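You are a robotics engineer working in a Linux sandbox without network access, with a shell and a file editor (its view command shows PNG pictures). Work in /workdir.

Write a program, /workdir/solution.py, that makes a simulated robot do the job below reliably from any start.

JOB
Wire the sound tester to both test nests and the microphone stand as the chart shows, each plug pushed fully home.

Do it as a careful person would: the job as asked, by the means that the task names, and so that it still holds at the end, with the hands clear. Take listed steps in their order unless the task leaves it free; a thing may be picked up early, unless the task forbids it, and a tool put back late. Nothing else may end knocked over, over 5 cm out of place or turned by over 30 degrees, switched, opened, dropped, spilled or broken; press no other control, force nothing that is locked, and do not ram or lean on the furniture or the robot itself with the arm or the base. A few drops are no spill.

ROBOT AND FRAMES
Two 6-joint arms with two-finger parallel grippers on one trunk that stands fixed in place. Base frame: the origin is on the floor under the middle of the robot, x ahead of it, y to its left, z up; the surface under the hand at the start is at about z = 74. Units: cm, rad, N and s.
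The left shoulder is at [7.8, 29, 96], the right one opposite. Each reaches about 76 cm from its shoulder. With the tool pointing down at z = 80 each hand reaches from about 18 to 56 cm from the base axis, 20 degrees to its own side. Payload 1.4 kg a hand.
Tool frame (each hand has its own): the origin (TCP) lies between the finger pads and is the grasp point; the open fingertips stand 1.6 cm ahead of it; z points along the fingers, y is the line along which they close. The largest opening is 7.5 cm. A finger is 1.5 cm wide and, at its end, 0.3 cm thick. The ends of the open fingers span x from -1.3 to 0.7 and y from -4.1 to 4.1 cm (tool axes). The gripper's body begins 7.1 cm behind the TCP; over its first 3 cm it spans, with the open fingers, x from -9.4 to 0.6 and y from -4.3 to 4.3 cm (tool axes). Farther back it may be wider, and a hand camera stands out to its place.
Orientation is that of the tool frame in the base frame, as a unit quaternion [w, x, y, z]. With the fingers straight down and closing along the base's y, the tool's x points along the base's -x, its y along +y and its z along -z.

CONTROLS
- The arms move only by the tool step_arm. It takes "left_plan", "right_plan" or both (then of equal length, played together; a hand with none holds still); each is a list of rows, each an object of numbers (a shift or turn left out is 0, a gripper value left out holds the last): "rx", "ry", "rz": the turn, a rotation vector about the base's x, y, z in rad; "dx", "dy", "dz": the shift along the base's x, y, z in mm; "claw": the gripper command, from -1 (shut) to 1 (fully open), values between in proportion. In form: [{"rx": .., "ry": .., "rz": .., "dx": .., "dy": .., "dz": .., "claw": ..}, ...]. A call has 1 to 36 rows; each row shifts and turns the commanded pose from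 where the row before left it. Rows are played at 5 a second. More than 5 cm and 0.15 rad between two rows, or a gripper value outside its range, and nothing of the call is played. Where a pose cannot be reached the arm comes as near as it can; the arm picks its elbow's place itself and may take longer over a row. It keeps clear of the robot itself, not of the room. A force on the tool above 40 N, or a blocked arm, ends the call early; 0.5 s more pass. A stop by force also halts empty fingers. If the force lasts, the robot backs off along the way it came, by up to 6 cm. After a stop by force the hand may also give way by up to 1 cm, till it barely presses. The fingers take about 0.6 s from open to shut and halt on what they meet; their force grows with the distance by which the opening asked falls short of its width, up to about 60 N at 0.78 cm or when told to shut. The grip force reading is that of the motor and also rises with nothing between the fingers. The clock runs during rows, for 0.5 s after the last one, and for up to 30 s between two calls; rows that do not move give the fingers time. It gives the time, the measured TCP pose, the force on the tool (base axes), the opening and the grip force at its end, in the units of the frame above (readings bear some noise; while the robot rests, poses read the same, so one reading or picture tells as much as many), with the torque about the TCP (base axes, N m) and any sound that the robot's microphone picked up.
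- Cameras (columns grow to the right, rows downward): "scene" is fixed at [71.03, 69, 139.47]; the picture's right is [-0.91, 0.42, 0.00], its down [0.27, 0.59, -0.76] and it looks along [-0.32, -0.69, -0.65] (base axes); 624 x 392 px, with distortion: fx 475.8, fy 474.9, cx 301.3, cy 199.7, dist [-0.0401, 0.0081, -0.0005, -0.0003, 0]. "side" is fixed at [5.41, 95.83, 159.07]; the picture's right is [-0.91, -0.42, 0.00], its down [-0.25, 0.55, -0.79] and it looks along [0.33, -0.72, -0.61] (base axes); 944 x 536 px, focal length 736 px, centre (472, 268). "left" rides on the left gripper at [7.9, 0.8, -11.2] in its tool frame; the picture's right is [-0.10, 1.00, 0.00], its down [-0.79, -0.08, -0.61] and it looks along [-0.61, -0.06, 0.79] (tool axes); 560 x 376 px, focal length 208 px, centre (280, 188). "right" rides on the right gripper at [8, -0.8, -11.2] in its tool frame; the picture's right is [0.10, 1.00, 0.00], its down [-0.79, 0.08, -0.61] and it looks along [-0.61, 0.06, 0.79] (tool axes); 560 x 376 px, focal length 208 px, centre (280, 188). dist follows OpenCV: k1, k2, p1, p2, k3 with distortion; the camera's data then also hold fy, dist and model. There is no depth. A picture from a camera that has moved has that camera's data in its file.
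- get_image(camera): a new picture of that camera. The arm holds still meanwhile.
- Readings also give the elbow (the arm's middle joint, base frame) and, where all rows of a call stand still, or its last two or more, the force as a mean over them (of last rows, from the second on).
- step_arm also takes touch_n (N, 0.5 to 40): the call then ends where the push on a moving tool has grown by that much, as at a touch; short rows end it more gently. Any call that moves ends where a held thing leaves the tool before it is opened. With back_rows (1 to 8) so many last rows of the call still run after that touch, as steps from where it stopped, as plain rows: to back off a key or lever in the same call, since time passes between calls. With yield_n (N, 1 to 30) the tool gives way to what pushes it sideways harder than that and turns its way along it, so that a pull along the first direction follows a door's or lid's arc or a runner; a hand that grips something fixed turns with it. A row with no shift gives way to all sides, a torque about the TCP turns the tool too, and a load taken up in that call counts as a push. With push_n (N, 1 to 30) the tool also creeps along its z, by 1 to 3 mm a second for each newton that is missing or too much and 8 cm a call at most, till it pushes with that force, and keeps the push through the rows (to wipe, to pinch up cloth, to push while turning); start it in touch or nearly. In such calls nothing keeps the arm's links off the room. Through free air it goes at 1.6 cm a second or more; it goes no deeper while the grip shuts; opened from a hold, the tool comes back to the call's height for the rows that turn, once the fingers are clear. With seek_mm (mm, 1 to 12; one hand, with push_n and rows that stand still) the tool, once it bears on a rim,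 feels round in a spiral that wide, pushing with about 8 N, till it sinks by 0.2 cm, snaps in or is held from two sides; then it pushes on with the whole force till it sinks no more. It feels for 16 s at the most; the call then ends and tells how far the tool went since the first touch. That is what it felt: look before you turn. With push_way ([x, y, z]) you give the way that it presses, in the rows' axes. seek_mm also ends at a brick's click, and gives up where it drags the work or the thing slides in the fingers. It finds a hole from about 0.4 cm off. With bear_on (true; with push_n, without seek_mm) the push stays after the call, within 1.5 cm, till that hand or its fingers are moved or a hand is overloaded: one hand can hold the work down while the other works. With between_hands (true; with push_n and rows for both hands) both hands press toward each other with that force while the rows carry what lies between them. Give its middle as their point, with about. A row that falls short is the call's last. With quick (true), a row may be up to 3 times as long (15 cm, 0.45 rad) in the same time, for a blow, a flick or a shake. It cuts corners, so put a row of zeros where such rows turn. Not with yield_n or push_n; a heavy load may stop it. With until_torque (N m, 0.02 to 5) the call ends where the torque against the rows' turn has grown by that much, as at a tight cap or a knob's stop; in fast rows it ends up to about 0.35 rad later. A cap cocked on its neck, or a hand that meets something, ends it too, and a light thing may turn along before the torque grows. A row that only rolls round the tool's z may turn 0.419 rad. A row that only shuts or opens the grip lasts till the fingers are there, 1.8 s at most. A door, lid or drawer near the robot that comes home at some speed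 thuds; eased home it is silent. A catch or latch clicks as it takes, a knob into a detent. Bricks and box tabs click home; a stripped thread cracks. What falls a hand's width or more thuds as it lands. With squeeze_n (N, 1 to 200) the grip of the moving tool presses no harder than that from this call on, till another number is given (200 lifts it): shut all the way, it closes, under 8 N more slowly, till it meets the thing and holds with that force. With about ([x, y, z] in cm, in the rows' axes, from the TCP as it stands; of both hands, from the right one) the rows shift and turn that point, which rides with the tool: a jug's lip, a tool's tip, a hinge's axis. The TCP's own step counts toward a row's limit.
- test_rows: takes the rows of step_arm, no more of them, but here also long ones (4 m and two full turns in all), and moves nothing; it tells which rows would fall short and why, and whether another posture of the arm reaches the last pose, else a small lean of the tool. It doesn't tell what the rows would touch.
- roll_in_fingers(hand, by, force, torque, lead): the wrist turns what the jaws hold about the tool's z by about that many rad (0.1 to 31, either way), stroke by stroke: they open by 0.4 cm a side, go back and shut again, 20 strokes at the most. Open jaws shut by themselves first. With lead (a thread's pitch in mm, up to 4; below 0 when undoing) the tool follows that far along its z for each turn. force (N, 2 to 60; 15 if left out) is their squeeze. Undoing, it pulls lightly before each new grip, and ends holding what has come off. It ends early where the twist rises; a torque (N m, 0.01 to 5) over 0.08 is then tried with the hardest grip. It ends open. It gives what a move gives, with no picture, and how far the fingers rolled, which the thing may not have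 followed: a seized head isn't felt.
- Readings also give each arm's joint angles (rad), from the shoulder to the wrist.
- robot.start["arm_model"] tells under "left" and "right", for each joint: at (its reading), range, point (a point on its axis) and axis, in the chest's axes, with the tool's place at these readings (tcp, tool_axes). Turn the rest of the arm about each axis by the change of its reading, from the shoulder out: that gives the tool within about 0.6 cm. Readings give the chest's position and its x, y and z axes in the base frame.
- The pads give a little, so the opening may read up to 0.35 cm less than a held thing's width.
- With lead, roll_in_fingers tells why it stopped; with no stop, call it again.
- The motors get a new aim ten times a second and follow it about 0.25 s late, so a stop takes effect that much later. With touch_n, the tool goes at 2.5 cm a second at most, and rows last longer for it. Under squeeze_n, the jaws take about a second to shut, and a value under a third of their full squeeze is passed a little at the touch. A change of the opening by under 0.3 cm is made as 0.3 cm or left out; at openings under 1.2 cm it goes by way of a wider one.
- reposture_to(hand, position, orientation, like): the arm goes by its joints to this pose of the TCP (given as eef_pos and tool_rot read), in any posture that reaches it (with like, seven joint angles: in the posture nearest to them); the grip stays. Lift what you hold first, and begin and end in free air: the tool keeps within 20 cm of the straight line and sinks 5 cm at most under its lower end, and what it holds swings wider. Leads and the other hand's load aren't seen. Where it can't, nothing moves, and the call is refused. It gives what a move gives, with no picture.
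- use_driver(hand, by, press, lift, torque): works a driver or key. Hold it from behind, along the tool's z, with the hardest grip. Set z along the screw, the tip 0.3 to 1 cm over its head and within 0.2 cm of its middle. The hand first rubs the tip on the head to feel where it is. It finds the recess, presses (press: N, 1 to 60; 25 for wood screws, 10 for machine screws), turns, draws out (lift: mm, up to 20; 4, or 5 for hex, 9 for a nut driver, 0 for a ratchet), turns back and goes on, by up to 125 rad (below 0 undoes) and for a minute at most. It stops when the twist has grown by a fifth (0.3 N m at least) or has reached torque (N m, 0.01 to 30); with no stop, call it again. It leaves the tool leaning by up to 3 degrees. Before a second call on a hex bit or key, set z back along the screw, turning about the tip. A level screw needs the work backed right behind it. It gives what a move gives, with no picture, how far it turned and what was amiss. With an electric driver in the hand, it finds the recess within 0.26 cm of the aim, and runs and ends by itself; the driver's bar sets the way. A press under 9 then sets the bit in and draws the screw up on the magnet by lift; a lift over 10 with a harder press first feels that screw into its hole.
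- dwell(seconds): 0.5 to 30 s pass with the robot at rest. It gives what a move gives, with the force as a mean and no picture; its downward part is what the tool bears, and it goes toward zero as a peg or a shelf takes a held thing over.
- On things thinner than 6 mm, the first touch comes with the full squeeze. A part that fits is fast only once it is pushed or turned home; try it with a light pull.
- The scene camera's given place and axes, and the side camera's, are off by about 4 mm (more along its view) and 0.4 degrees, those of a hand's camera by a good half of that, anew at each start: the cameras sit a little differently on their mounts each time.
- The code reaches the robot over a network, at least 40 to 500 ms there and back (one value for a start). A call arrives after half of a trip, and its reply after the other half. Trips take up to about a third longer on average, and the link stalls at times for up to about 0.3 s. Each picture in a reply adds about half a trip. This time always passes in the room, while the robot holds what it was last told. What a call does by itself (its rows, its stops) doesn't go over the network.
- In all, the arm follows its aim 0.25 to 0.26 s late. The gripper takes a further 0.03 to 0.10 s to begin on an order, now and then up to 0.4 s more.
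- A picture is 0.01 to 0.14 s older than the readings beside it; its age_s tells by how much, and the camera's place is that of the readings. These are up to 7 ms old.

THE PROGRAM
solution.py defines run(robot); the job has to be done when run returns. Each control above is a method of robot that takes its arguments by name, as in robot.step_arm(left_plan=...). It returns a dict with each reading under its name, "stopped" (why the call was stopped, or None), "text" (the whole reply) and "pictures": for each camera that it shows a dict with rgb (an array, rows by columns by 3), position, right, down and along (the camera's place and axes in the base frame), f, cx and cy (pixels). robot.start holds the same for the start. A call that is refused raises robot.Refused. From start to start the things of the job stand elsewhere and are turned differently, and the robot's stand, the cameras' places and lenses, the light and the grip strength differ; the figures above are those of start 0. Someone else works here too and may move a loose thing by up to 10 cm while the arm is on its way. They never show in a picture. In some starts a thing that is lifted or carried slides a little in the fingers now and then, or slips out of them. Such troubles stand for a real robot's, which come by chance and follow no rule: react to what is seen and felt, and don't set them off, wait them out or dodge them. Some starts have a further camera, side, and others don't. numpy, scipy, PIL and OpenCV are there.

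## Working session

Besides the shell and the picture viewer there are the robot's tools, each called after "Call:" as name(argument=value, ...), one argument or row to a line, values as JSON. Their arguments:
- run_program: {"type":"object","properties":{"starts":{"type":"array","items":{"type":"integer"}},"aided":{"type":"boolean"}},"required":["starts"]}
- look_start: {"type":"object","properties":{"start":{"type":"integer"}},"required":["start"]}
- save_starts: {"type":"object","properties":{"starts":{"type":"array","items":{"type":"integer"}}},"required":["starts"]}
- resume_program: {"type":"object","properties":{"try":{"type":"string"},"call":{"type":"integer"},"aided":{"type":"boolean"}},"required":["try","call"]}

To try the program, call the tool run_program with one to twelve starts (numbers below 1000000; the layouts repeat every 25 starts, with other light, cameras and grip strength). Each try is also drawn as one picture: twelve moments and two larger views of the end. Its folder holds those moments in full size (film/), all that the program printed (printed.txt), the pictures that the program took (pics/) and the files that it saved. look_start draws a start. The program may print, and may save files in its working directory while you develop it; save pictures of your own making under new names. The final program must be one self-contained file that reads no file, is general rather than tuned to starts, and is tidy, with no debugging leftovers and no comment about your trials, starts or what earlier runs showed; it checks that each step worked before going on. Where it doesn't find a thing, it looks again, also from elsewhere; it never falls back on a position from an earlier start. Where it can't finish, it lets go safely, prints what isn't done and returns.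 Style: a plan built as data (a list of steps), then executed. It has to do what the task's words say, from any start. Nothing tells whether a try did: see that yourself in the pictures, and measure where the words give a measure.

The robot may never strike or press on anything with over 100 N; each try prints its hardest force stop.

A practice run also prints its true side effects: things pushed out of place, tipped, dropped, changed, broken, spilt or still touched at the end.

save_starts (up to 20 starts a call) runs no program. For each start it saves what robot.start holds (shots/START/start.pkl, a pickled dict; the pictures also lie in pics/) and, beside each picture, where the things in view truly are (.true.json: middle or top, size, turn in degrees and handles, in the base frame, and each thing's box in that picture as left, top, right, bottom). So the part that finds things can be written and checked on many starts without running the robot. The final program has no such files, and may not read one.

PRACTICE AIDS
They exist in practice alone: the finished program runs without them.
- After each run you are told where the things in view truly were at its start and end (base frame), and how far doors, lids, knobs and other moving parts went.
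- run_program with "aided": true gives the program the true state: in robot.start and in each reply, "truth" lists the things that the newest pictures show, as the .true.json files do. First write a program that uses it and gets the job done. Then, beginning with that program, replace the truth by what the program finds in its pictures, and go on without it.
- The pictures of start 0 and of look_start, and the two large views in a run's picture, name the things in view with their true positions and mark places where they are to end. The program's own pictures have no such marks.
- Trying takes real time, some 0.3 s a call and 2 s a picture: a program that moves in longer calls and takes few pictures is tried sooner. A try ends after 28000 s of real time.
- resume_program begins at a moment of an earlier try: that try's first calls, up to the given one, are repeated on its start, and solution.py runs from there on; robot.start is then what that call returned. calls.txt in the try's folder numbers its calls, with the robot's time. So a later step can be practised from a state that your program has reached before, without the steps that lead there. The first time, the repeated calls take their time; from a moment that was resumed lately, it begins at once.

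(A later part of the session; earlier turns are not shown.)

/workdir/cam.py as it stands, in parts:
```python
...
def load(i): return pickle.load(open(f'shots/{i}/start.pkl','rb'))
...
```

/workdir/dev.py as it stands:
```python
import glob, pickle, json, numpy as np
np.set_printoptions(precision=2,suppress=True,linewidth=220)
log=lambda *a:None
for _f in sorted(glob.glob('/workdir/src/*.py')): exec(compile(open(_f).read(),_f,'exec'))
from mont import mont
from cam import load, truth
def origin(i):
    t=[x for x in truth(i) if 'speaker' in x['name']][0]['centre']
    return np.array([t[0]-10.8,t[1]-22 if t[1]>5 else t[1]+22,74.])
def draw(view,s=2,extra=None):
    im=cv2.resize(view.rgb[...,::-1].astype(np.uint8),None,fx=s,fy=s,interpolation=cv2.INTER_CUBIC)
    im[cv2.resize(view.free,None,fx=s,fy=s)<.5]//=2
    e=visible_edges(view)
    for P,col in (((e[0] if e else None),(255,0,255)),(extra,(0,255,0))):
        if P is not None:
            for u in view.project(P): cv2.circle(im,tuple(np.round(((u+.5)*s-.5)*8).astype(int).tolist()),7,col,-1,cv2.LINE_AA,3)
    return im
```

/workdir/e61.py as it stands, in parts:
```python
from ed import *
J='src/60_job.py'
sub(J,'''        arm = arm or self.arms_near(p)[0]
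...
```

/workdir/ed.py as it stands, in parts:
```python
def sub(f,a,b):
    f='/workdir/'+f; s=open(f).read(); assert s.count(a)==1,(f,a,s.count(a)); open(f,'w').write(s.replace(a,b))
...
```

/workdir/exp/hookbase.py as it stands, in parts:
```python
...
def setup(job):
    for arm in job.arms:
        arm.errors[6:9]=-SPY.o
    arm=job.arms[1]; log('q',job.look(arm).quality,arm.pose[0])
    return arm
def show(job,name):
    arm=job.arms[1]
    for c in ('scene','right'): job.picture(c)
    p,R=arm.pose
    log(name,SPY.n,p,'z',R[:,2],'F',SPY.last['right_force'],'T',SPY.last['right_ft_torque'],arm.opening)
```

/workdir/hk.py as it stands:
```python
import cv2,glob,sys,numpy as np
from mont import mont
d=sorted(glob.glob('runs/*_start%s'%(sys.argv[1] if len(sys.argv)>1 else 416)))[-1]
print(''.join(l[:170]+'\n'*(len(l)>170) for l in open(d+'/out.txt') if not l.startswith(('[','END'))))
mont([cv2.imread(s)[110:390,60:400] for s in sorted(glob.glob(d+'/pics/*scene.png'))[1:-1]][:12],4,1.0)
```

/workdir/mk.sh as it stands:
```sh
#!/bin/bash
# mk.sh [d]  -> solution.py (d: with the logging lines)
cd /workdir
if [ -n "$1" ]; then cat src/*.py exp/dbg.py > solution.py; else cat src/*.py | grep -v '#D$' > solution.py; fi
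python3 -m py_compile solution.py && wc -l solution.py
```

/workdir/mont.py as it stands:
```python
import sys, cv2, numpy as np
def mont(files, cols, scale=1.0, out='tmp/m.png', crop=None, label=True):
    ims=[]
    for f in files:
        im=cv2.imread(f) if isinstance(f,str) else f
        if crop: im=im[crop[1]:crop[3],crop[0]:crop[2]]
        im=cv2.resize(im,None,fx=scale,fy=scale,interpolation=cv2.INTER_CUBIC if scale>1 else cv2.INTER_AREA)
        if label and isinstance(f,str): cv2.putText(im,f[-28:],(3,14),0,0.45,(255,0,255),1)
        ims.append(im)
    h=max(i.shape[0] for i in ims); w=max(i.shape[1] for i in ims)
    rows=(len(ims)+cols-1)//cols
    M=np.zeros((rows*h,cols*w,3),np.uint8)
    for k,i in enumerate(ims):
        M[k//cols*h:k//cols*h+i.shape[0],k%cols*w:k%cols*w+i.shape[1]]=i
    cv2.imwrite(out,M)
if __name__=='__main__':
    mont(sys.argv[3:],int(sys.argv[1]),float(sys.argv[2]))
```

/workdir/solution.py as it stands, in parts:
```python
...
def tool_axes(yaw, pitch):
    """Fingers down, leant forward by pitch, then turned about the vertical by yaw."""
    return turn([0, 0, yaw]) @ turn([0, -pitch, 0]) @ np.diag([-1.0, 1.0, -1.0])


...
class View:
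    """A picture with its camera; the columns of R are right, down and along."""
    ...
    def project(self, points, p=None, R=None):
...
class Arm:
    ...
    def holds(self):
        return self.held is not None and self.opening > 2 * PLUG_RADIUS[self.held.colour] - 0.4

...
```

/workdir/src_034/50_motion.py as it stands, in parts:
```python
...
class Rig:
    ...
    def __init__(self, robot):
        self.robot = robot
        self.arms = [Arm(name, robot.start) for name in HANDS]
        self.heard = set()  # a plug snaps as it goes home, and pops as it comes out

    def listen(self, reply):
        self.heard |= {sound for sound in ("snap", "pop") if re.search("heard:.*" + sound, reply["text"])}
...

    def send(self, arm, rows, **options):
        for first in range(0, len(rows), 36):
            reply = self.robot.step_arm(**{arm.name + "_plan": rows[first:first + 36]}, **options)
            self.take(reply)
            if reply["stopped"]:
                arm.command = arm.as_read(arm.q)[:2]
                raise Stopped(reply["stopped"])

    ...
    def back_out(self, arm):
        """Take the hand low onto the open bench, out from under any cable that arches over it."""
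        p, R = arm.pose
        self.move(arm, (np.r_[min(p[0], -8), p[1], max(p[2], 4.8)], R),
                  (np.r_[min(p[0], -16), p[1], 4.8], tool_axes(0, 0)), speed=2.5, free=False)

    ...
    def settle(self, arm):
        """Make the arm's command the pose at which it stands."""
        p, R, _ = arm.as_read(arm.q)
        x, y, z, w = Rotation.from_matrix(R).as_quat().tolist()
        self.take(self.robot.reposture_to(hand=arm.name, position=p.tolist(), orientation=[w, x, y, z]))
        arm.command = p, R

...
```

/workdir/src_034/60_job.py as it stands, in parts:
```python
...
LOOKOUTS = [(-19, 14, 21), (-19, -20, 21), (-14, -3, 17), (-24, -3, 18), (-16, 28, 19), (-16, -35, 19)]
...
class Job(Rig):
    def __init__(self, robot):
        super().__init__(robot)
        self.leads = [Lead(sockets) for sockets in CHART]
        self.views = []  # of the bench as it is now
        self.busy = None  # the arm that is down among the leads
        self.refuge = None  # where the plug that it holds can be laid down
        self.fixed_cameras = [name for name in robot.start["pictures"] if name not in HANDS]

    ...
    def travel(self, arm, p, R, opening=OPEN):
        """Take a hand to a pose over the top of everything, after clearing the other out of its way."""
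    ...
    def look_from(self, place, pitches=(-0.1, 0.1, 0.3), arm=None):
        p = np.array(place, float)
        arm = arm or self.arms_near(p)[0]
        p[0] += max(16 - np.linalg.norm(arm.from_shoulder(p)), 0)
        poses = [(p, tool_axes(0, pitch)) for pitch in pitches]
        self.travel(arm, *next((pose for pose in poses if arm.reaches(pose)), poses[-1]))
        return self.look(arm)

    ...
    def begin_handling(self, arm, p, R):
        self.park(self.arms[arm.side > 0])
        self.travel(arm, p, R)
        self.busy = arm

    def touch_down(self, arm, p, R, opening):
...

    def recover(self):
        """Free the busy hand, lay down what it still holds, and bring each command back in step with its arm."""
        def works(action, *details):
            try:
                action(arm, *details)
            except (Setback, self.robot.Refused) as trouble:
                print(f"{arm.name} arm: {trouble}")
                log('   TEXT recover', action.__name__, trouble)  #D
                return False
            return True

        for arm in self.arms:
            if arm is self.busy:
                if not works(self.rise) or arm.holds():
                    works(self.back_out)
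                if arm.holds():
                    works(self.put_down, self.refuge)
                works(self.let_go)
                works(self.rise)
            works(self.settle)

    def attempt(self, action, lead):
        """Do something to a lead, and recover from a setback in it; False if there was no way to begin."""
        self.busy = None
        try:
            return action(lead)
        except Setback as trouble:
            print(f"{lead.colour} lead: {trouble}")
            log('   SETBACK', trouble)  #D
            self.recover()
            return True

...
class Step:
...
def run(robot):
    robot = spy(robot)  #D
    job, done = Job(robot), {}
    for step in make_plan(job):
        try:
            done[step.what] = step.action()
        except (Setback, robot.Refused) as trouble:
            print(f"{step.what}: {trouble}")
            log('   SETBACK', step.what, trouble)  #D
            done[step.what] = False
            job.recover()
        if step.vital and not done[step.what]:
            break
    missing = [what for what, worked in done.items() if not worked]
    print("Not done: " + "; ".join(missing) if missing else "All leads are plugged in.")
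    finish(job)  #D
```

View /workdir/tmp/m.png

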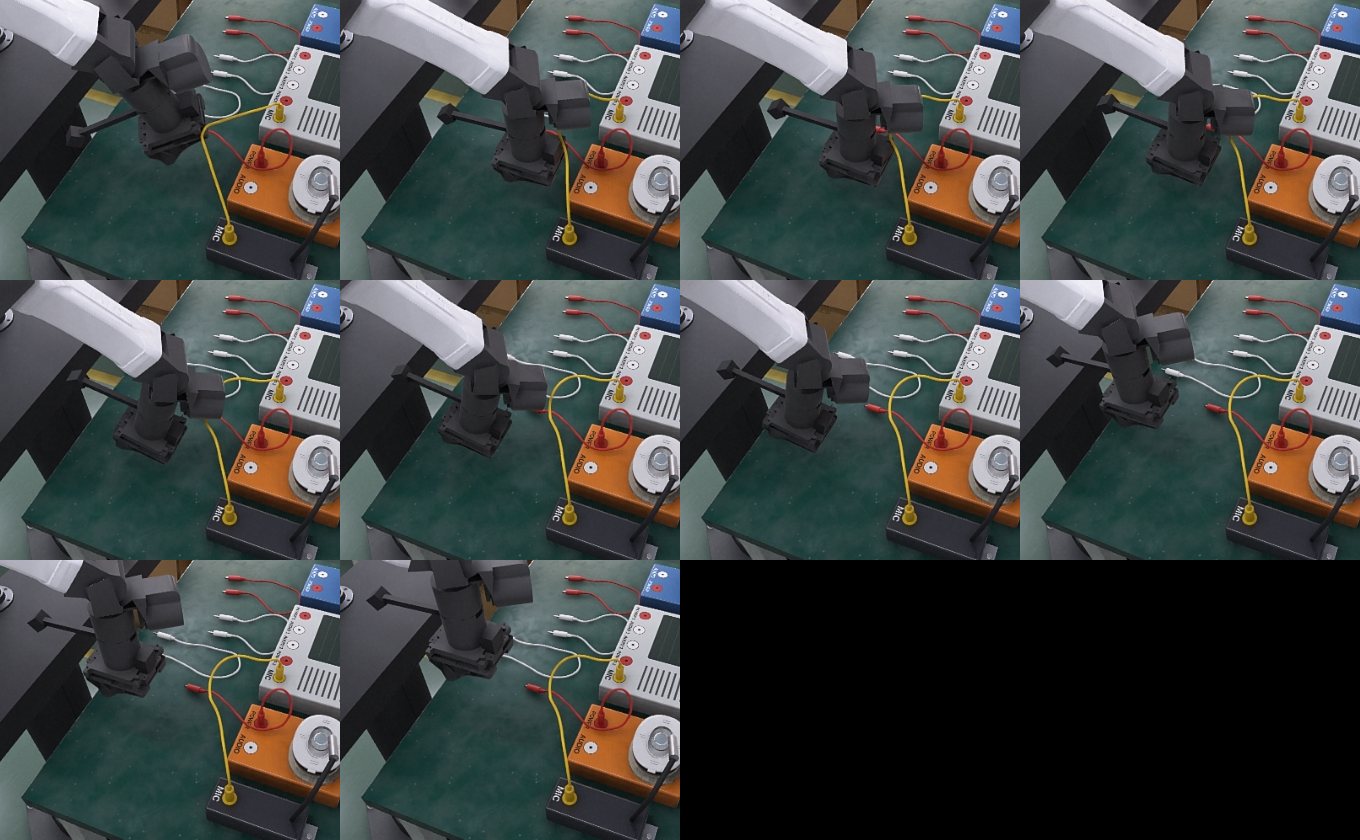

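```bash
cd /workdir && python - <<'E'
from ed import sub
m,j='src/50_motion.py','src/60_job.py'
sub(m,'''and pops as it comes out
''','''and pops as it comes out
        self.busy = None  # the arm that has moved last
''')
sub(m,'''    def send(self, arm, rows, **options):
''','''    def send(self, arm, rows, **options):
        self.busy = arm
''')
sub(m,'''                  (np.r_[min(p[0], -16), p[1], 4.8], tool_axes(0, 0)), speed=2.5, free=False)''',
'''                  (np.r_[min(p[0], -16 if arm.holds() else -20), p[1], 4.8], tool_axes(0, 0)), speed=2.5, free=False)''')
sub(j,'''        self.busy = None  # the arm that is down among the leads
        self.refuge = None  # where the plug that it holds can be laid down
''','''        self.refuge = None  # where the held plug can be laid down
''')
sub(j,'''        self.travel(arm, p, R)
        self.busy = arm
''','''        self.travel(arm, p, R)
''')
sub(j,'''    def recover(self):''','''    def recover(self, cause):''')
sub(j,'''if not works(self.rise) or arm.holds():''','''if not works(self.rise) or arm.holds() or isinstance(cause, Stopped):''')
sub(j,'''        self.busy = None
        try:
            return action(lead)''','''        try:
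            return action(lead)''')
sub(j,'self.recover()','self.recover(trouble)')
sub(j,'job.recover()','job.recover(trouble)')
E
grep -n busy src/*.py
cat > exp/hook3.py <<'E'

def make_plan(job):
    def go():
        arm=setup(job); job.settle(arm); show(job,'start')
        for k in range(3):
            job.attempt(lambda lead: job.look_from(LOOKOUTS[1]), job.leads[1]); show(job,'after %d'%k)
        return True
    return [Step("x",go)]
E
./mk.sh d; cat exp/hookbase.py exp/hook3.py >> solution.py
```

```text
src/50_motion.py:33:        self.busy = None  # the arm that has moved last
src/50_motion.py:44:        self.busy = arm
src/60_job.py:296:        """Free the busy hand, lay down what it still holds, and bring each command back in step with its arm."""
src/60_job.py:307:            if arm is self.busy:
1843 solution.py
```

Call:
resume_program(
  try="034_start416",
  call=194,
)

```text
start 416: the program ran to its end; ended at 368 s after 26 calls; force stops 1, the hardest at 41 N; side effects: none; picture: runs/040_start416/film.png
truly, at the start (base frame, cm): red lead middle [43.6, 33.9, 74.2]; red plug middle [32.7, 36.3, 74.6], turned -75.0 degrees; red plug middle [34.1, 31.3, 74.6], turned -75.0 degrees; white lead middle [45.4, 21.7, 74.3]; white plug middle [35.8, 22.7, 74.6], turned -82.0 degrees; white plug middle [36.5, 17.6, 74.6], turned -82.0 degrees; white lead middle [36.6, 10.1, 74.3]; white plug middle [25.5, 12.8, 74.6], turned -91.0 degrees; white plug middle [25.5, 7.7, 74.6], turned -91.0 degrees; red lead middle [39.4, -6.2, 74.3]; red plug middle [31.3, 0.8, 74.6], turned -117.0 degrees; red plug middle [29.0, -3.8, 74.6], turned -117.0 degrees; yellow lead middle [47.3, -12.9, 74.4]; yellow plug middle [40.9,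 -16.1, 74.7], turned -95.0 degrees; yellow plug middle [40.4, -21.2, 74.7], turned -95.0 degrees; test speaker middle [63.8, 38.0, 80.6], turned -90.0 degrees
truly, at the end (base frame, cm): red lead middle [43.6, 33.9, 74.2]; red plug middle [32.7, 36.3, 74.6], turned -75.0 degrees; red plug middle [34.1, 31.3, 74.6], turned -75.0 degrees; white lead middle [45.4, 21.7, 74.3]; white plug middle [35.8, 22.7, 74.6], turned -82.0 degrees; white plug middle [36.5, 17.6, 74.6], turned -82.0 degrees; white lead middle [36.6, 10.1, 74.3]; white plug middle [25.5, 12.8, 74.6], turned -91.0 degrees; white plug middle [25.5, 7.7, 74.6], turned -91.0 degrees; red lead middle [51.4, -2.5, 80.7]; red plug middle [37.7, 1.8, 74.9], turned 86.0 degrees; red plug middle [53.0, -3.4, 79.7], turned -64.0 degrees; yellow lead middle [49.0, -5.8, 87.2]; yellow plug middle [53.0, 7.0, 79.3], turned -87.0 degrees; yellow plug middle [53.0, -18.2, 78.7], turned -84.0 degrees; test speaker middle [63.8, -6.0, 80.6], turned -90.0 degrees
red lead: stopped in row 10 (right hand): the force on the tool passed its limit at 41 N (the readings are from after the stop); the commanded pose is now the measured one
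All leads are plugged in.
```

```bash
cd /workdir && cp final_034.py solution.py; python hk.py
```

```text
q 0.7855670103092783 [-13.92 -26.88  10.44]
start 8 [-14.2  -26.82   9.75] z [ 0.26  0.21 -0.94] F [6.4, 3.6, -6.6] T [-0.32, 1.29, 0.16] 2.39
STOP 9 stopped in row 10 (right hand): the force on the tool passed its limit at 41 N (the readings are from after th
     TEXT 9 stopped in row 10 (right hand): the force on the tool passed its limit at 41 N (the readings are from after the stop); the commanded pose is now the measured 
   SETBACK stopped in row 10 (right hand): the force on the tool passed its limit at 41 N (the readings are from after the stop); the commanded pose is now the measured o
after 0 17 [-21.69 -23.12   8.68] z [-0.01 -0.01 -1.  ] F [-0.6, -0.4, 0.5] T [-0.02, 0.01, 0.02] 2.37
after 1 21 [-19.14 -19.9   21.22] z [ 0.1 -0.  -1. ] F [-1.6, -2.0, -1.8] T [0.05, 0.0, 0.02] 2.37
after 2 25 [-18.82 -19.71  21.18] z [ 0.11  0.01 -0.99] F [1.2, 1.1, 1.9] T [0.03, 0.06, -0.03] 2.37
```

View /workdir/tmp/m.png

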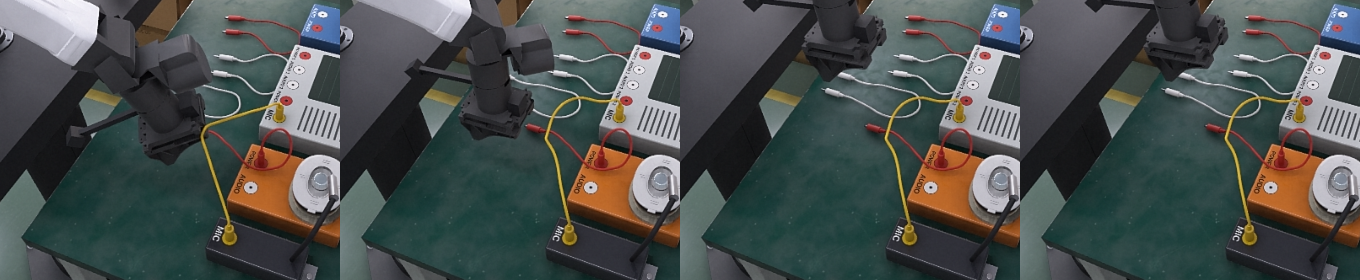

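```bash
cd /workdir && ./mk.sh && awk 'length>120' solution.py | wc -l; grep -c '#D' solution.py; python - <<'E'
import cv2,glob,numpy as np
from dev import *
ims=[]
for i in range(25):
    s=pickle.load(open(f'shots/{i}/start.pkl','rb')); o=origin(i)
    best=None
    for c in ('scene','side'):
        if c not in s['pictures']: continue
        v=View(s['pictures'][c]); u=v.project(np.array([o+[27,0,14.]]))[0]
        h,w=v.rgb.shape[:2]; m=min(u[0],w-u[0],u[1],h-u[1])
        if best is None or m>best[0]: best=(m,v,u)
    m,v,u=best; r=int(21*s['pictures']['scene']['f']*(v.rgb.shape[1]/624)/np.linalg.norm(v.p-o-[27,0,14]))
    ims.append(cv2.resize(cv2.getRectSubPix(v.rgb[...,::-1].astype(np.uint8),(2*r,2*r),tuple(map(float,u))),(280,280),interpolation=cv2.INTER_CUBIC))
mont(ims,5,1.0)
E
```

```text
1746 solution.py
0
0
```

View /workdir/tmp/m.png

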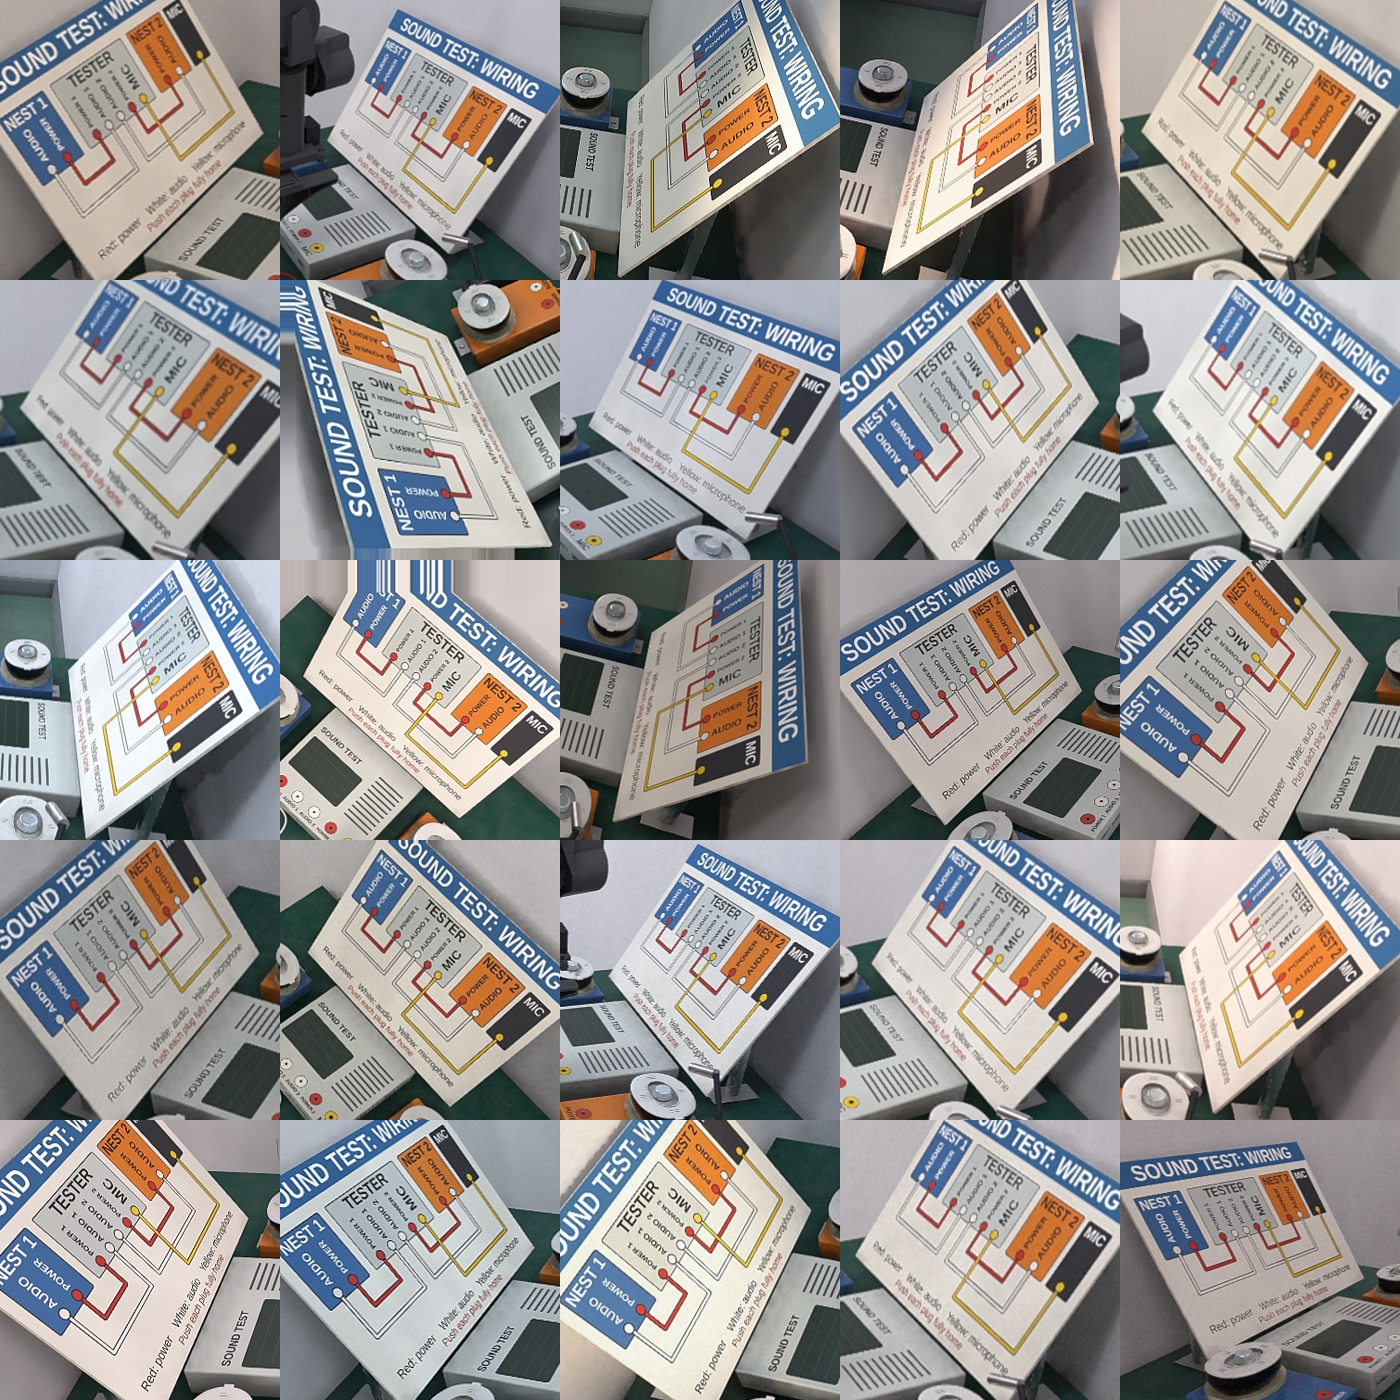

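Call:
run_program(
  starts=[424,425,426,427,428,429,430,431,432,433,434,435],
)

```text
start 424: the program ran to its end; ended at 1003 s after 524 calls; force stops 0; side effects: none; picture: runs/041_start424/film.png
truly, at the start (base frame, cm): red lead middle [38.1, 18.3, 74.2]; red plug middle [27.9, 23.5, 74.6], turned -93.0 degrees; red plug middle [27.6, 18.4, 74.6], turned -93.0 degrees; white lead middle [37.4, -2.5, 74.3]; white plug middle [28.4, 3.8, 74.6], turned -112.0 degrees; white plug middle [26.5, -1.0, 74.6], turned -112.0 degrees; white lead middle [44.5, -13.0, 77.0]; white plug middle [34.5, -8.9, 74.6], turned -95.0 degrees; white plug middle [34.1, -14.1, 74.6], turned -95.0 degrees; red lead middle [32.8, -16.4, 74.3]; red plug middle [26.4, -8.0, 74.6], turned -88.0 degrees; red plug middle [26.5, -13.2, 74.6], turned -88.0 degrees; yellow lead middle [41.2, -34.6, 74.3]; yellow plug middle [33.4, -36.8, 74.7], turned -99.0 degrees; yellow plug middle [32.6, -41.9, 74.7], turned -99.0 degrees; test speaker middle [58.8, -26.0, 80.6], turned -90.0 degrees
truly, at the end (base frame, cm): red lead middle [47.3, 11.9, 81.0]; red plug middle [48.0, 15.4, 79.7], turned -99.0 degrees; red plug middle [48.0, 5.0, 80.3], turned -74.0 degrees; white lead middle [48.1, 9.3, 81.7]; white plug middle [48.0, 20.6, 79.5], turned 160.0 degrees; white plug middle [48.0, 0.5, 80.1], turned -134.0 degrees; white lead middle [50.9, -15.8, 83.7]; white plug middle [48.0, -4.0, 80.1], turned -51.0 degrees; white plug middle [48.0, -28.6, 79.5], turned -45.0 degrees; red lead middle [51.2, -18.8, 82.5]; red plug middle [48.0, -8.6, 80.4], turned -56.0 degrees; red plug middle [48.0, -23.4, 79.7], turned -90.0 degrees; yellow lead middle [51.6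, -24.9, 87.1]; yellow plug middle [48.0, -13.0, 79.3], turned -77.0 degrees; yellow plug middle [48.0, -38.2, 78.7], turned -110.0 degrees; test speaker middle [58.8, -26.0, 80.6], turned -90.0 degrees
All leads are plugged in.

start 425: the program ran to its end; ended at 1006 s after 555 calls; force stops 0; side effects: none; picture: runs/041_start425/film.png
truly, at the start (base frame, cm): red lead middle [47.4, 26.9, 74.2]; red plug middle [43.3, 34.8, 74.6], turned -114.0 degrees; red plug middle [41.2, 30.0, 74.6], turned -114.0 degrees; white lead middle [43.8, 11.9, 74.3]; white plug middle [33.8, 14.7, 74.6], turned -97.0 degrees; white plug middle [33.2, 9.6, 74.6], turned -97.0 degrees; white lead middle [42.6, -4.9, 74.3]; white plug middle [34.3, 2.8, 74.6], turned -120.0 degrees; white plug middle [31.7, -1.6, 74.6], turned -120.0 degrees; red lead middle [35.0, -3.7, 74.7]; red plug middle [24.2, -3.9, 74.6], turned -74.0 degrees; red plug middle [25.6, -8.9, 74.6], turned -74.0 degrees; yellow lead middle [39.5, -29.4, 74.3]; yellow plug middle [31.2, -20.4, 74.7], turned -125.0 degrees; yellow plug middle [28.2, -24.6, 74.7], turned -125.0 degrees; test speaker middle [63.8, 28.0, 80.6], turned -90.0 degrees
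truly, at the end (base frame, cm): red lead middle [53.3, 18.0, 87.3]; red plug middle [53.0, 25.4, 79.7], turned -96.0 degrees; red plug middle [53.0, 15.0, 80.3], turned -81.0 degrees; white lead middle [53.5, 18.6, 81.6]; white plug middle [53.0, 30.6, 79.5], turned 153.0 degrees; white plug middle [53.0, 10.5, 80.1], turned -124.0 degrees; white lead middle [52.7, -6.8, 82.5]; white plug middle [53.0, 6.0, 80.1], turned -127.0 degrees; white plug middle [53.0, -18.6, 79.5], turned -32.0 degrees; red lead middle [56.0, -4.4, 88.7]; red plug middle [53.1, 1.5, 80.3], turned -166.0 degrees; red plug middle [53.0, -13.4, 79.7], turned -80.0 degrees; yellow lead middle [56.5, -16.5, 83.1]; yellow plug middle [53.0, -3.0, 79.3], turned 129.0 degrees; yellow plug middle [53.0, -28.2, 78.7], turned -93.0 degrees
All leads are plugged in.

start 426: the program ran to its end; ended at 948 s after 554 calls; force stops 1, the hardest at 40 N; side effects: none; picture: runs/041_start426/film.png
truly, at the start (base frame, cm): red lead middle [42.3, 16.6, 74.3]; red plug middle [35.3, 22.1, 74.6], turned -71.0 degrees; red plug middle [37.0, 17.2, 74.6], turned -71.0 degrees; white lead middle [39.3, 2.2, 74.3]; white plug middle [29.3, 5.1, 74.6], turned -95.0 degrees; white plug middle [28.9, -0.1, 74.6], turned -96.0 degrees; white lead middle [34.3, -0.9, 74.6]; white plug middle [23.6, -4.9, 74.6], turned -56.0 degrees; white plug middle [26.5, -9.2, 74.6], turned -56.0 degrees; red lead middle [36.9, -15.5, 74.3]; red plug middle [26.2, -15.1, 74.6], turned -78.0 degrees; red plug middle [27.2, -20.1, 74.6], turned -79.0 degrees; yellow lead middle [40.0, -32.2, 74.3]; yellow plug middle [29.3, -35.5, 74.7], turned -63.0 degrees; yellow plug middle [31.6, -40.1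, 74.7], turned -63.0 degrees; test speaker middle [58.8, -26.0, 80.6], turned -90.0 degrees
truly, at the end (base frame, cm): red lead middle [45.6, 6.2, 84.5]; red plug middle [48.0, 15.3, 79.7], turned -99.0 degrees; red plug middle [48.1, 5.0, 80.3], turned -128.0 degrees; white lead middle [48.7, 9.1, 81.6]; white plug middle [48.0, 20.6, 79.5], turned 177.0 degrees; white plug middle [48.0, 0.5, 80.1], turned -133.0 degrees; white lead middle [47.2, -17.5, 82.0]; white plug middle [48.0, -4.0, 80.1], turned 166.0 degrees; white plug middle [48.0, -28.6, 79.5], turned 173.0 degrees; red lead middle [52.1, -15.5, 88.8]; red plug middle [48.0, -8.5, 80.3], turned -89.0 degrees; red plug middle [48.0, -23.4, 79.7], turned -90.0 degrees; yellow lead middle [51.1, -26.4, 87.5]; yellow plug middle [48.0, -13.0, 79.3], turned -95.0 degrees; yellow plug middle [48.0, -38.2, 78.7], turned -104.0 degrees; test speaker middle [58.8, -26.0, 80.6], turned -90.0 degrees
stopped in row 12 (right hand): the force on the tool passed its limit at 40 N (the readings are from after the stop); the commanded pose is now the measured one
All leads are plugged in.

start 427: the program ran to its end; ended at 1072 s after 595 calls; force stops 0; side effects: none; picture: runs/041_start427/film.png
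truly, at the start (base frame, cm): red lead middle [40.2, 43.0, 74.3]; red plug middle [29.1, 41.4, 74.6], turned -68.0 degrees; red plug middle [31.0, 36.6, 74.6], turned -68.0 degrees; white lead middle [36.4, 23.3, 74.3]; white plug middle [25.5, 24.1, 74.6], turned -81.0 degrees; white plug middle [26.3, 19.0, 74.6], turned -81.0 degrees; white lead middle [41.0, 8.3, 74.3]; white plug middle [30.9, 13.5, 74.6], turned -104.0 degrees; white plug middle [29.6, 8.5, 74.6], turned -104.0 degrees; red lead middle [36.0, -3.4, 74.3]; red plug middle [26.5, 1.7, 74.6], turned -104.0 degrees; red plug middle [25.3, -3.3, 74.6], turned -104.0 degrees; yellow lead middle [47.6, -12.0, 74.3]; yellow plug middle [41.1, -10.5, 74.7], turned -105.0 degrees; yellow plug middle [39.7, -15.5, 74.7], turned -105.0 degrees; test speaker middle [63.8, 38.0, 80.6], turned -90.0 degrees
truly, at the end (base frame, cm): red lead middle [52.0, 32.6, 80.2]; red plug middle [53.0, 35.4, 79.7], turned -74.0 degrees; red plug middle [53.1, 25.0, 80.3], turned 15.0 degrees; white lead middle [54.6, 27.9, 83.3]; white plug middle [53.0, 20.5, 80.1], turned -113.0 degrees; white plug middle [53.0, 40.6, 79.5], turned 75.0 degrees; white lead middle [53.5, 4.0, 83.1]; white plug middle [53.0, 16.0, 80.1], turned -100.0 degrees; white plug middle [53.0, -8.6, 79.5], turned -19.0 degrees; red lead middle [54.5, 4.3, 89.9]; red plug middle [53.0, 11.5, 80.3], turned -153.0 degrees; red plug middle [53.0, -3.4, 79.8], turned -51.0 degrees; yellow lead middle [53.3, -7.1, 86.0]; yellow plug middle [53.0, 7.0, 79.3], turned -37.0 degrees; yellow plug middle [53.0, -18.2, 78.7], turned -72.0 degrees; test speaker middle [63.8, 38.0, 80.6], turned -90.0 degrees
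All leads are plugged in.

start 428: the program ran to its end; ended at 1184 s after 729 calls; force stops 1, the hardest at 42 N; side effects: none; picture: runs/041_start428/film.png
truly, at the start (base frame, cm): red lead middle [48.3, 20.1, 75.8]; red plug middle [40.5, 24.8, 74.6], turned -81.0 degrees; red plug middle [41.4, 19.7, 74.6], turned -81.0 degrees; white lead middle [37.1, 10.7, 74.3]; white plug middle [26.1, 11.0, 74.6], turned -78.0 degrees; white plug middle [27.2, 6.0, 74.6], turned -78.0 degrees; white lead middle [42.9, -6.0, 74.3]; white plug middle [34.1, 1.2, 74.6], turned -116.0 degrees; white plug middle [31.8, -3.5, 74.6], turned -116.0 degrees; red lead middle [45.7, -16.7, 74.5]; red plug middle [38.1, -10.7, 74.6], turned -112.0 degrees; red plug middle [36.1, -15.5, 74.6], turned -112.0 degrees; yellow lead middle [44.8, -33.5, 74.3]; yellow plug middle [35.3, -35.0, 74.7], turned -96.0 degrees; yellow plug middle [34.7, -40.1, 74.7], turned -96.0 degrees; test speaker middle [63.8, -21.0, 80.6], turned -90.0 degrees
truly, at the end (base frame, cm): red lead middle [50.2, 12.9, 86.4]; red plug middle [53.0, 20.4, 79.7], turned -91.0 degrees; red plug middle [53.0, 10.0, 80.3], turned -102.0 degrees; white lead middle [55.9, 16.2, 83.4]; white plug middle [53.0, 25.6, 79.5], turned -178.0 degrees; white plug middle [53.0, 5.5, 80.1], turned -92.0 degrees; white lead middle [53.8, -12.1, 84.1]; white plug middle [53.0, 1.0, 80.1], turned -130.0 degrees; white plug middle [53.0, -23.6, 79.5], turned -37.0 degrees; red lead middle [53.2, -11.6, 82.7]; red plug middle [52.9, -3.5, 80.3], turned -88.0 degrees; red plug middle [53.0, -18.4, 79.7], turned -85.0 degrees; yellow lead middle [55.8, -21.8, 84.5]; yellow plug middle [53.0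, -8.0, 79.3], turned -75.0 degrees; yellow plug middle [53.0, -33.2, 78.7], turned -84.0 degrees
stopped in row 5 (left hand): the force on the tool passed its limit at 42 N (the readings are from after the stop); the commanded pose is now the measured one
white lead: the plug doesn't snap in
All leads are plugged in.

start 429: the program ran to its end; ended at 1318 s after 814 calls; force stops 0; side effects: none; picture: runs/041_start429/film.png
truly, at the start (base frame, cm): red lead middle [34.8, 27.1, 74.3]; red plug middle [23.7, 27.7, 74.6], turned -80.0 degrees; red plug middle [24.6, 22.6, 74.6], turned -80.0 degrees; white lead middle [37.3, 3.5, 74.3]; white plug middle [27.1, 7.5, 74.6], turned -98.0 degrees; white plug middle [26.4, 2.3, 74.6], turned -98.0 degrees; white lead middle [40.4, -2.4, 74.5]; white plug middle [35.3, -4.0, 74.6], turned -125.0 degrees; white plug middle [32.4, -8.2, 74.6], turned -124.0 degrees; red lead middle [33.5, -8.8, 74.5]; red plug middle [22.7, -7.0, 74.6], turned -79.0 degrees; red plug middle [23.6, -12.1, 74.6], turned -79.0 degrees; yellow lead middle [35.8, -20.6, 74.3]; yellow plug middle [24.1, -24.4, 74.7], turned -60.0 degrees; yellow plug middle [26.7, -28.9, 74.7], turned -60.0 degrees; test speaker middle [58.8, -21.0, 80.6], turned -90.0 degrees
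truly, at the end (base frame, cm): red lead middle [47.0, 17.4, 80.2]; red plug middle [48.0, 20.4, 79.7], turned -92.0 degrees; red plug middle [48.0, 10.1, 80.3], turned -16.0 degrees; white lead middle [47.9, 13.8, 81.8]; white plug middle [48.0, 25.6, 79.5], turned 164.0 degrees; white plug middle [48.0, 5.5, 80.1], turned -129.0 degrees; white lead middle [47.5, -9.4, 81.8]; white plug middle [48.0, 1.0, 80.1], turned -126.0 degrees; white plug middle [48.0, -23.6, 79.5], turned -110.0 degrees; red lead middle [51.8, -12.6, 86.6]; red plug middle [48.0, -3.5, 80.3], turned -50.0 degrees; red plug middle [48.0, -18.4, 79.7], turned -29.0 degrees; yellow lead middle [50.8, -20.4, 87.8]; yellow plug middle [48.0, -8.0, 79.3], turned -91.0 degrees; yellow plug middle [48.0, -33.2, 78.7], turned -102.0 degrees; test speaker middle [58.8, 23.0, 80.6], turned -90.0 degrees
white lead: the pin doesn't find the hole
All leads are plugged in.

start 430: the program ran to its end; ended at 1113 s after 642 calls; force stops 0; side effects: none; picture: runs/041_start430/film.png
truly, at the start (base frame, cm): red lead middle [41.0, 15.6, 74.3]; red plug middle [30.8, 20.2, 74.6], turned -101.0 degrees; red plug middle [29.8, 15.1, 74.6], turned -101.0 degrees; white lead middle [47.2, 3.9, 75.5]; white plug middle [40.6, 2.4, 74.6], turned -83.0 degrees; white plug middle [41.2, -2.7, 74.6], turned -83.0 degrees; white lead middle [40.0, 2.3, 74.5]; white plug middle [29.8, 7.2, 74.6], turned -104.0 degrees; white plug middle [28.5, 2.2, 74.6], turned -104.0 degrees; red lead middle [37.7, -11.5, 74.3]; red plug middle [27.1, -12.8, 74.6], turned -69.0 degrees; red plug middle [28.9, -17.6, 74.6], turned -69.0 degrees; yellow lead middle [47.0, -24.6, 74.3]; yellow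 plug middle [38.4, -21.6, 74.7], turned -88.0 degrees; yellow plug middle [38.6, -26.8, 74.7], turned -88.0 degrees; test speaker middle [63.8, -21.0, 80.6], turned -90.0 degrees
truly, at the end (base frame, cm): red lead middle [54.4, 11.6, 83.7]; red plug middle [53.0, 20.4, 79.7], turned -111.0 degrees; red plug middle [53.0, 10.0, 80.3], turned -68.0 degrees; white lead middle [52.8, -11.1, 83.0]; white plug middle [53.0, -23.6, 79.5], turned -39.0 degrees; white plug middle [53.0, 1.0, 80.1], turned -46.0 degrees; white lead middle [53.9, 16.3, 81.7]; white plug middle [53.0, 25.6, 79.5], turned -17.0 degrees; white plug middle [53.0, 5.5, 80.1], turned 18.0 degrees; red lead middle [54.3, -9.7, 89.8]; red plug middle [53.0, -3.5, 80.3], turned -105.0 degrees; red plug middle [53.0, -18.4, 79.7], turned -67.0 degrees; yellow lead middle [53.8, -20.6, 87.6]; yellow plug middle [53.0, -8.0, 79.3], turned -37.0 degrees; yellow plug middle [53.0, -33.2, 78.7], turned -86.0 degrees
All leads are plugged in.

start 431: the program ran to its end; ended at 1000 s after 572 calls; force stops 0; side effects: none; picture: runs/041_start431/film.png
truly, at the start (base frame, cm): red lead middle [35.4, 16.7, 74.3]; red plug middle [24.3, 16.0, 74.6], turned -73.0 degrees; red plug middle [25.8, 11.0, 74.6], turned -73.0 degrees; white lead middle [46.0, 1.4, 74.9]; white plug middle [38.2, 4.7, 74.6], turned -108.0 degrees; white plug middle [36.7, -0.3, 74.6], turned -108.0 degrees; white lead middle [37.2, 4.5, 74.3]; white plug middle [25.9, 3.7, 74.6], turned -73.0 degrees; white plug middle [27.5, -1.3, 74.6], turned -73.0 degrees; red lead middle [45.2, -18.6, 74.3]; red plug middle [35.1, -17.2, 74.6], turned -65.0 degrees; red plug middle [37.3, -21.8, 74.6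], turned -65.0 degrees; yellow lead middle [43.4, -34.7, 74.3]; yellow plug middle [32.1, -36.3, 74.7], turned -81.0 degrees; yellow plug middle [32.9, -41.4, 74.7], turned -81.0 degrees; test speaker middle [63.8, -26.0, 80.6], turned -90.0 degrees
truly, at the end (base frame, cm): red lead middle [53.8, 10.1, 81.3]; red plug middle [53.0, 15.4, 79.7], turned -116.0 degrees; red plug middle [53.0, 5.0, 80.3], turned -20.0 degrees; white lead middle [54.2, 9.1, 83.7]; white plug middle [53.0, 0.5, 80.1], turned -131.0 degrees; white plug middle [53.0, 20.6, 79.5], turned -91.0 degrees; white lead middle [53.0, -16.1, 82.5]; white plug middle [53.0, -4.0, 80.1], turned 143.0 degrees; white plug middle [53.0, -28.6, 79.5], turned 26.0 degrees; red lead middle [51.6, -18.6, 81.3]; red plug middle [53.0, -8.5, 80.3], turned -130.0 degrees; red plug middle [53.0, -23.4, 79.7], turned -84.0 degrees; yellow lead middle [55.5, -27.2, 85.1]; yellow plug middle [53.0, -13.0, 79.3], turned -62.0 degrees; yellow plug middle [53.0, -38.2, 78.7], turned -109.0 degrees
All leads are plugged in.

start 432: the program ran to its end; ended at 1493 s after 901 calls; force stops 0; side effects: none; picture: runs/041_start432/film.png
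truly, at the start (base frame, cm): red lead middle [41.3, 29.2, 74.3]; red plug middle [34.4, 36.9, 74.6], turned -81.0 degrees; red plug middle [35.2, 31.8, 74.6], turned -81.0 degrees; white lead middle [33.0, 13.9, 74.3]; white plug middle [22.8, 18.0, 74.6], turned -98.0 degrees; white plug middle [22.1, 12.9, 74.6], turned -98.0 degrees; white lead middle [34.4, 2.3, 74.3]; white plug middle [23.0, 2.7, 74.6], turned -79.0 degrees; white plug middle [24.0, -2.4, 74.6], turned -79.0 degrees; red lead middle [41.4, -9.1, 74.2]; red plug middle [34.3, -5.2, 74.6], turned -109.0 degrees; red plug middle [32.6, -10.1, 74.6], turned -109.0 degrees; yellow lead middle [42.1, -20.8, 75.4]; yellow plug middle [33.2, -18.8, 74.7], turned -69.0 degrees; yellow plug middle [35.1, -23.6, 74.7], turned -69.0 degrees; test speaker middle [58.8, -16.0, 80.6], turned -90.0 degrees
truly, at the end (base frame, cm): red lead middle [50.6, 17.5, 85.5]; red plug middle [48.0, 25.4, 79.8], turned -87.0 degrees; red plug middle [48.0, 15.0, 80.3], turned -137.0 degrees; white lead middle [47.1, 18.3, 82.3]; white plug middle [48.0, 30.6, 79.5], turned 118.0 degrees; white plug middle [48.0, 10.5, 80.1], turned -127.0 degrees; white lead middle [46.4, -7.9, 80.9]; white plug middle [48.0, 6.0, 80.1], turned 87.0 degrees; white plug middle [48.0, -18.6, 79.5], turned -157.0 degrees; red lead middle [50.4, -4.8, 88.0]; red plug middle [48.0, 1.5, 80.3], turned -99.0 degrees; red plug middle [48.0, -13.4, 79.7], turned -74.0 degrees; yellow lead middle [48.1, -16.2, 86.1]; yellow plug middle [48.0, -3.0, 79.3], turned 166.0 degrees; yellow plug middle [48.0, -28.2, 78.7], turned -103.0 degrees; test speaker middle [58.8, 28.0, 80.6], turned -90.0 degrees
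yellow lead: the plug doesn't snap in
All leads are plugged in.

start 433: the program ran to its end; ended at 1175 s after 718 calls; force stops 0; side effects: none; picture: runs/041_start433/film.png
truly, at the start (base frame, cm): red lead middle [47.3, 18.1, 76.1]; red plug middle [41.0, 26.4, 74.6], turned -128.0 degrees; red plug middle [37.9, 22.4, 74.6], turned -128.0 degrees; white lead middle [37.9, 11.6, 74.3]; white plug middle [27.0, 11.7, 74.6], turned -77.0 degrees; white plug middle [28.2, 6.7, 74.6], turned -77.0 degrees; white lead middle [45.2, -3.9, 74.2]; white plug middle [35.3, -2.2, 74.6], turned -88.0 degrees; white plug middle [35.5, -7.4, 74.6], turned -88.0 degrees; red lead middle [42.3, -16.3, 74.3]; red plug middle [32.3, -12.3, 74.6], turned -98.0 degrees; red plug middle [31.6, -17.4, 74.6], turned -98.0 degrees; yellow lead middle [44.4, -29.1, 74.3]; yellow plug middle [34.1, -33.4, 74.7], turned -69.0 degrees; yellow plug middle [35.9, -38.2, 74.7], turned -69.0 degrees; test speaker middle [63.8, 23.0, 80.6], turned -90.0 degrees
truly, at the end (base frame, cm): red lead middle [56.2, 13.8, 88.6]; red plug middle [53.0, 20.4, 79.7], turned -91.0 degrees; red plug middle [53.0, 10.0, 80.3], turned -51.0 degrees; white lead middle [53.2, 17.0, 87.3]; white plug middle [53.0, 5.5, 80.1], turned 33.0 degrees; white plug middle [53.0, 25.6, 79.5], turned 6.0 degrees; white lead middle [53.3, -9.5, 82.6]; white plug middle [53.0, 1.0, 80.1], turned -112.0 degrees; white plug middle [53.0, -23.6, 79.5], turned -17.0 degrees; red lead middle [53.5, -13.3, 82.5]; red plug middle [53.1, -3.5, 80.3], turned -175.0 degrees; red plug middle [53.0, -18.4, 79.7], turned -86.0 degrees; yellow lead middle [57.7, -20.5, 85.9]; yellow plug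 middle [53.0, -8.0, 79.3], turned -72.0 degrees; yellow plug middle [53.0, -33.2, 78.7], turned -100.0 degrees; test speaker middle [63.8, 23.0, 80.6], turned -90.0 degrees
white lead: the plug doesn't snap in
All leads are plugged in.

start 434: the program ran to its end; ended at 1590 s after 868 calls; force stops 0; side effects: none; picture: runs/041_start434/film.png
truly, at the start (base frame, cm): red lead middle [40.1, 19.7, 74.2]; red plug middle [30.5, 23.9, 74.6], turned -86.0 degrees; red plug middle [30.9, 18.7, 74.6], turned -86.0 degrees; white lead middle [40.3, 7.2, 75.5]; white plug middle [30.1, 8.6, 74.6], turned -78.0 degrees; white plug middle [31.5, 3.2, 74.6], turned -78.0 degrees; white lead middle [31.9, 4.4, 74.3]; white plug middle [20.5, 3.7, 74.6], turned -73.0 degrees; white plug middle [22.0, -1.3, 74.6], turned -73.0 degrees; red lead middle [34.5, -12.9, 74.3]; red plug middle [24.4, -9.4, 74.6], turned -95.0 degrees; red plug middle [23.9, -14.5, 74.6], turned -95.0 degrees; yellow lead middle [38.4, -31.5, 74.3]; yellow plug middle [28.6, -29.3, 74.7], turned -114.0 degrees; yellow plug middle [26.5, -34.0, 74.7], turned -114.0 degrees; test speaker middle [58.8, -21.0, 80.6], turned -90.0 degrees
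truly, at the end (base frame, cm): red lead middle [48.2, 13.6, 81.0]; red plug middle [48.0, 20.4, 79.7], turned -95.0 degrees; red plug middle [47.9, 9.9, 80.3], turned 145.0 degrees; white lead middle [49.5, 17.4, 83.0]; white plug middle [48.0, 5.5, 80.1], turned -146.0 degrees; white plug middle [48.0, 25.6, 79.5], turned -72.0 degrees; white lead middle [47.4, -12.6, 82.3]; white plug middle [48.1, 1.0, 80.1], turned 152.0 degrees; white plug middle [48.0, -23.6, 79.5], turned 180.0 degrees; red lead middle [49.3, -12.5, 82.8]; red plug middle [48.0, -3.6, 80.3], turned -121.0 degrees; red plug middle [48.0, -18.4, 79.7], turned -84.0 degrees; yellow lead middle [51.0, -21.9, 85.5]; yellow plug middle [48.0, -8.0, 79.3], turned -56.0 degrees; yellow plug middle [48.0, -33.2, 78.7], turned -102.0 degrees; test speaker middle [58.8, 23.0, 80.6], turned -90.0 degrees
white lead: there is no plug between the fingers
red lead: the pin doesn't find the hole
All leads are plugged in.

start 435: the program ran to its end; ended at 2137 s after 1303 calls; force stops 1, the hardest at 40 N; side effects: none; picture: runs/041_start435/film.png
truly, at the start (base frame, cm): red lead middle [42.9, 34.8, 74.2]; red plug middle [32.3, 39.1, 74.6], turned -90.0 degrees; red plug middle [32.3, 33.9, 74.6], turned -90.0 degrees; white lead middle [45.2, 21.9, 74.3]; white plug middle [36.8, 25.2, 74.6], turned -110.0 degrees; white plug middle [35.0, 20.4, 74.6], turned -110.0 degrees; white lead middle [47.2, 10.8, 74.4]; white plug middle [41.7, 13.9, 74.6], turned -116.0 degrees; white plug middle [39.4, 9.3, 74.6], turned -116.0 degrees; red lead middle [39.5, 3.3, 74.3]; red plug middle [28.8, 6.2, 74.6], turned -76.0 degrees; red plug middle [30.1, 1.1, 74.6],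 turned -76.0 degrees; yellow lead middle [47.4, -13.6, 74.3]; yellow plug middle [40.0, -16.4, 74.7], turned -79.0 degrees; yellow plug middle [41.0, -21.4, 74.7], turned -79.0 degrees; test speaker middle [63.8, 38.0, 80.6], turned -90.0 degrees
truly, at the end (base frame, cm): red lead middle [53.8, 32.6, 82.5]; red plug middle [53.0, 35.4, 79.7], turned -74.0 degrees; red plug middle [53.1, 25.0, 80.3], turned 38.0 degrees; white lead middle [54.0, 29.5, 81.4]; white plug middle [53.0, 40.6, 79.5], turned -90.0 degrees; white plug middle [53.0, 20.5, 80.1], turned -110.0 degrees; white lead middle [52.0, 3.4, 83.1]; white plug middle [53.0, -8.6, 79.5], turned -36.0 degrees; white plug middle [53.0, 16.0, 80.1], turned 99.0 degrees; red lead middle [51.7, 2.6, 82.2]; red plug middle [53.0, 11.5, 80.3], turned -156.0 degrees; red plug middle [53.0, -3.4, 79.7], turned -48.0 degrees; yellow lead middle [54.6, -6.1, 88.4]; yellow plug middle [53.0, 7.0, 79.3], turned -68.0 degrees; yellow plug middle [53.0, -18.2, 78.7], turned -85.0 degrees; test speaker middle [63.8, 38.0, 80.6], turned -90.0 degrees
white lead: the plug doesn't snap in
white lead: the plug won't tilt in the fingers
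white lead: the plug won't tilt in the fingers
white lead: the plug won't tilt in the fingers
white lead: the plug won't tilt in the fingers
stopped in row 11 (left hand): the force on the tool passed its limit at 40 N (the readings are from after the stop); the commanded pose is now the measured one
All leads are plugged in.
```

```bash
cd /workdir && cp solution.py final_041.py && cp -r src src_041 && python - <<'E'
import cv2,glob
from mont import mont
ims=[]
for d in sorted(glob.glob('runs/041_start*')):
    im=cv2.imread(sorted(glob.glob(d+'/film/*s.png'))[-1]); cv2.putText(im,d[-3:],(5,25),0,.9,(255,0,255),2); ims.append(cv2.resize(im,(640,400)))
mont(ims,3,0.8)
E
```

```text
(no output)
```

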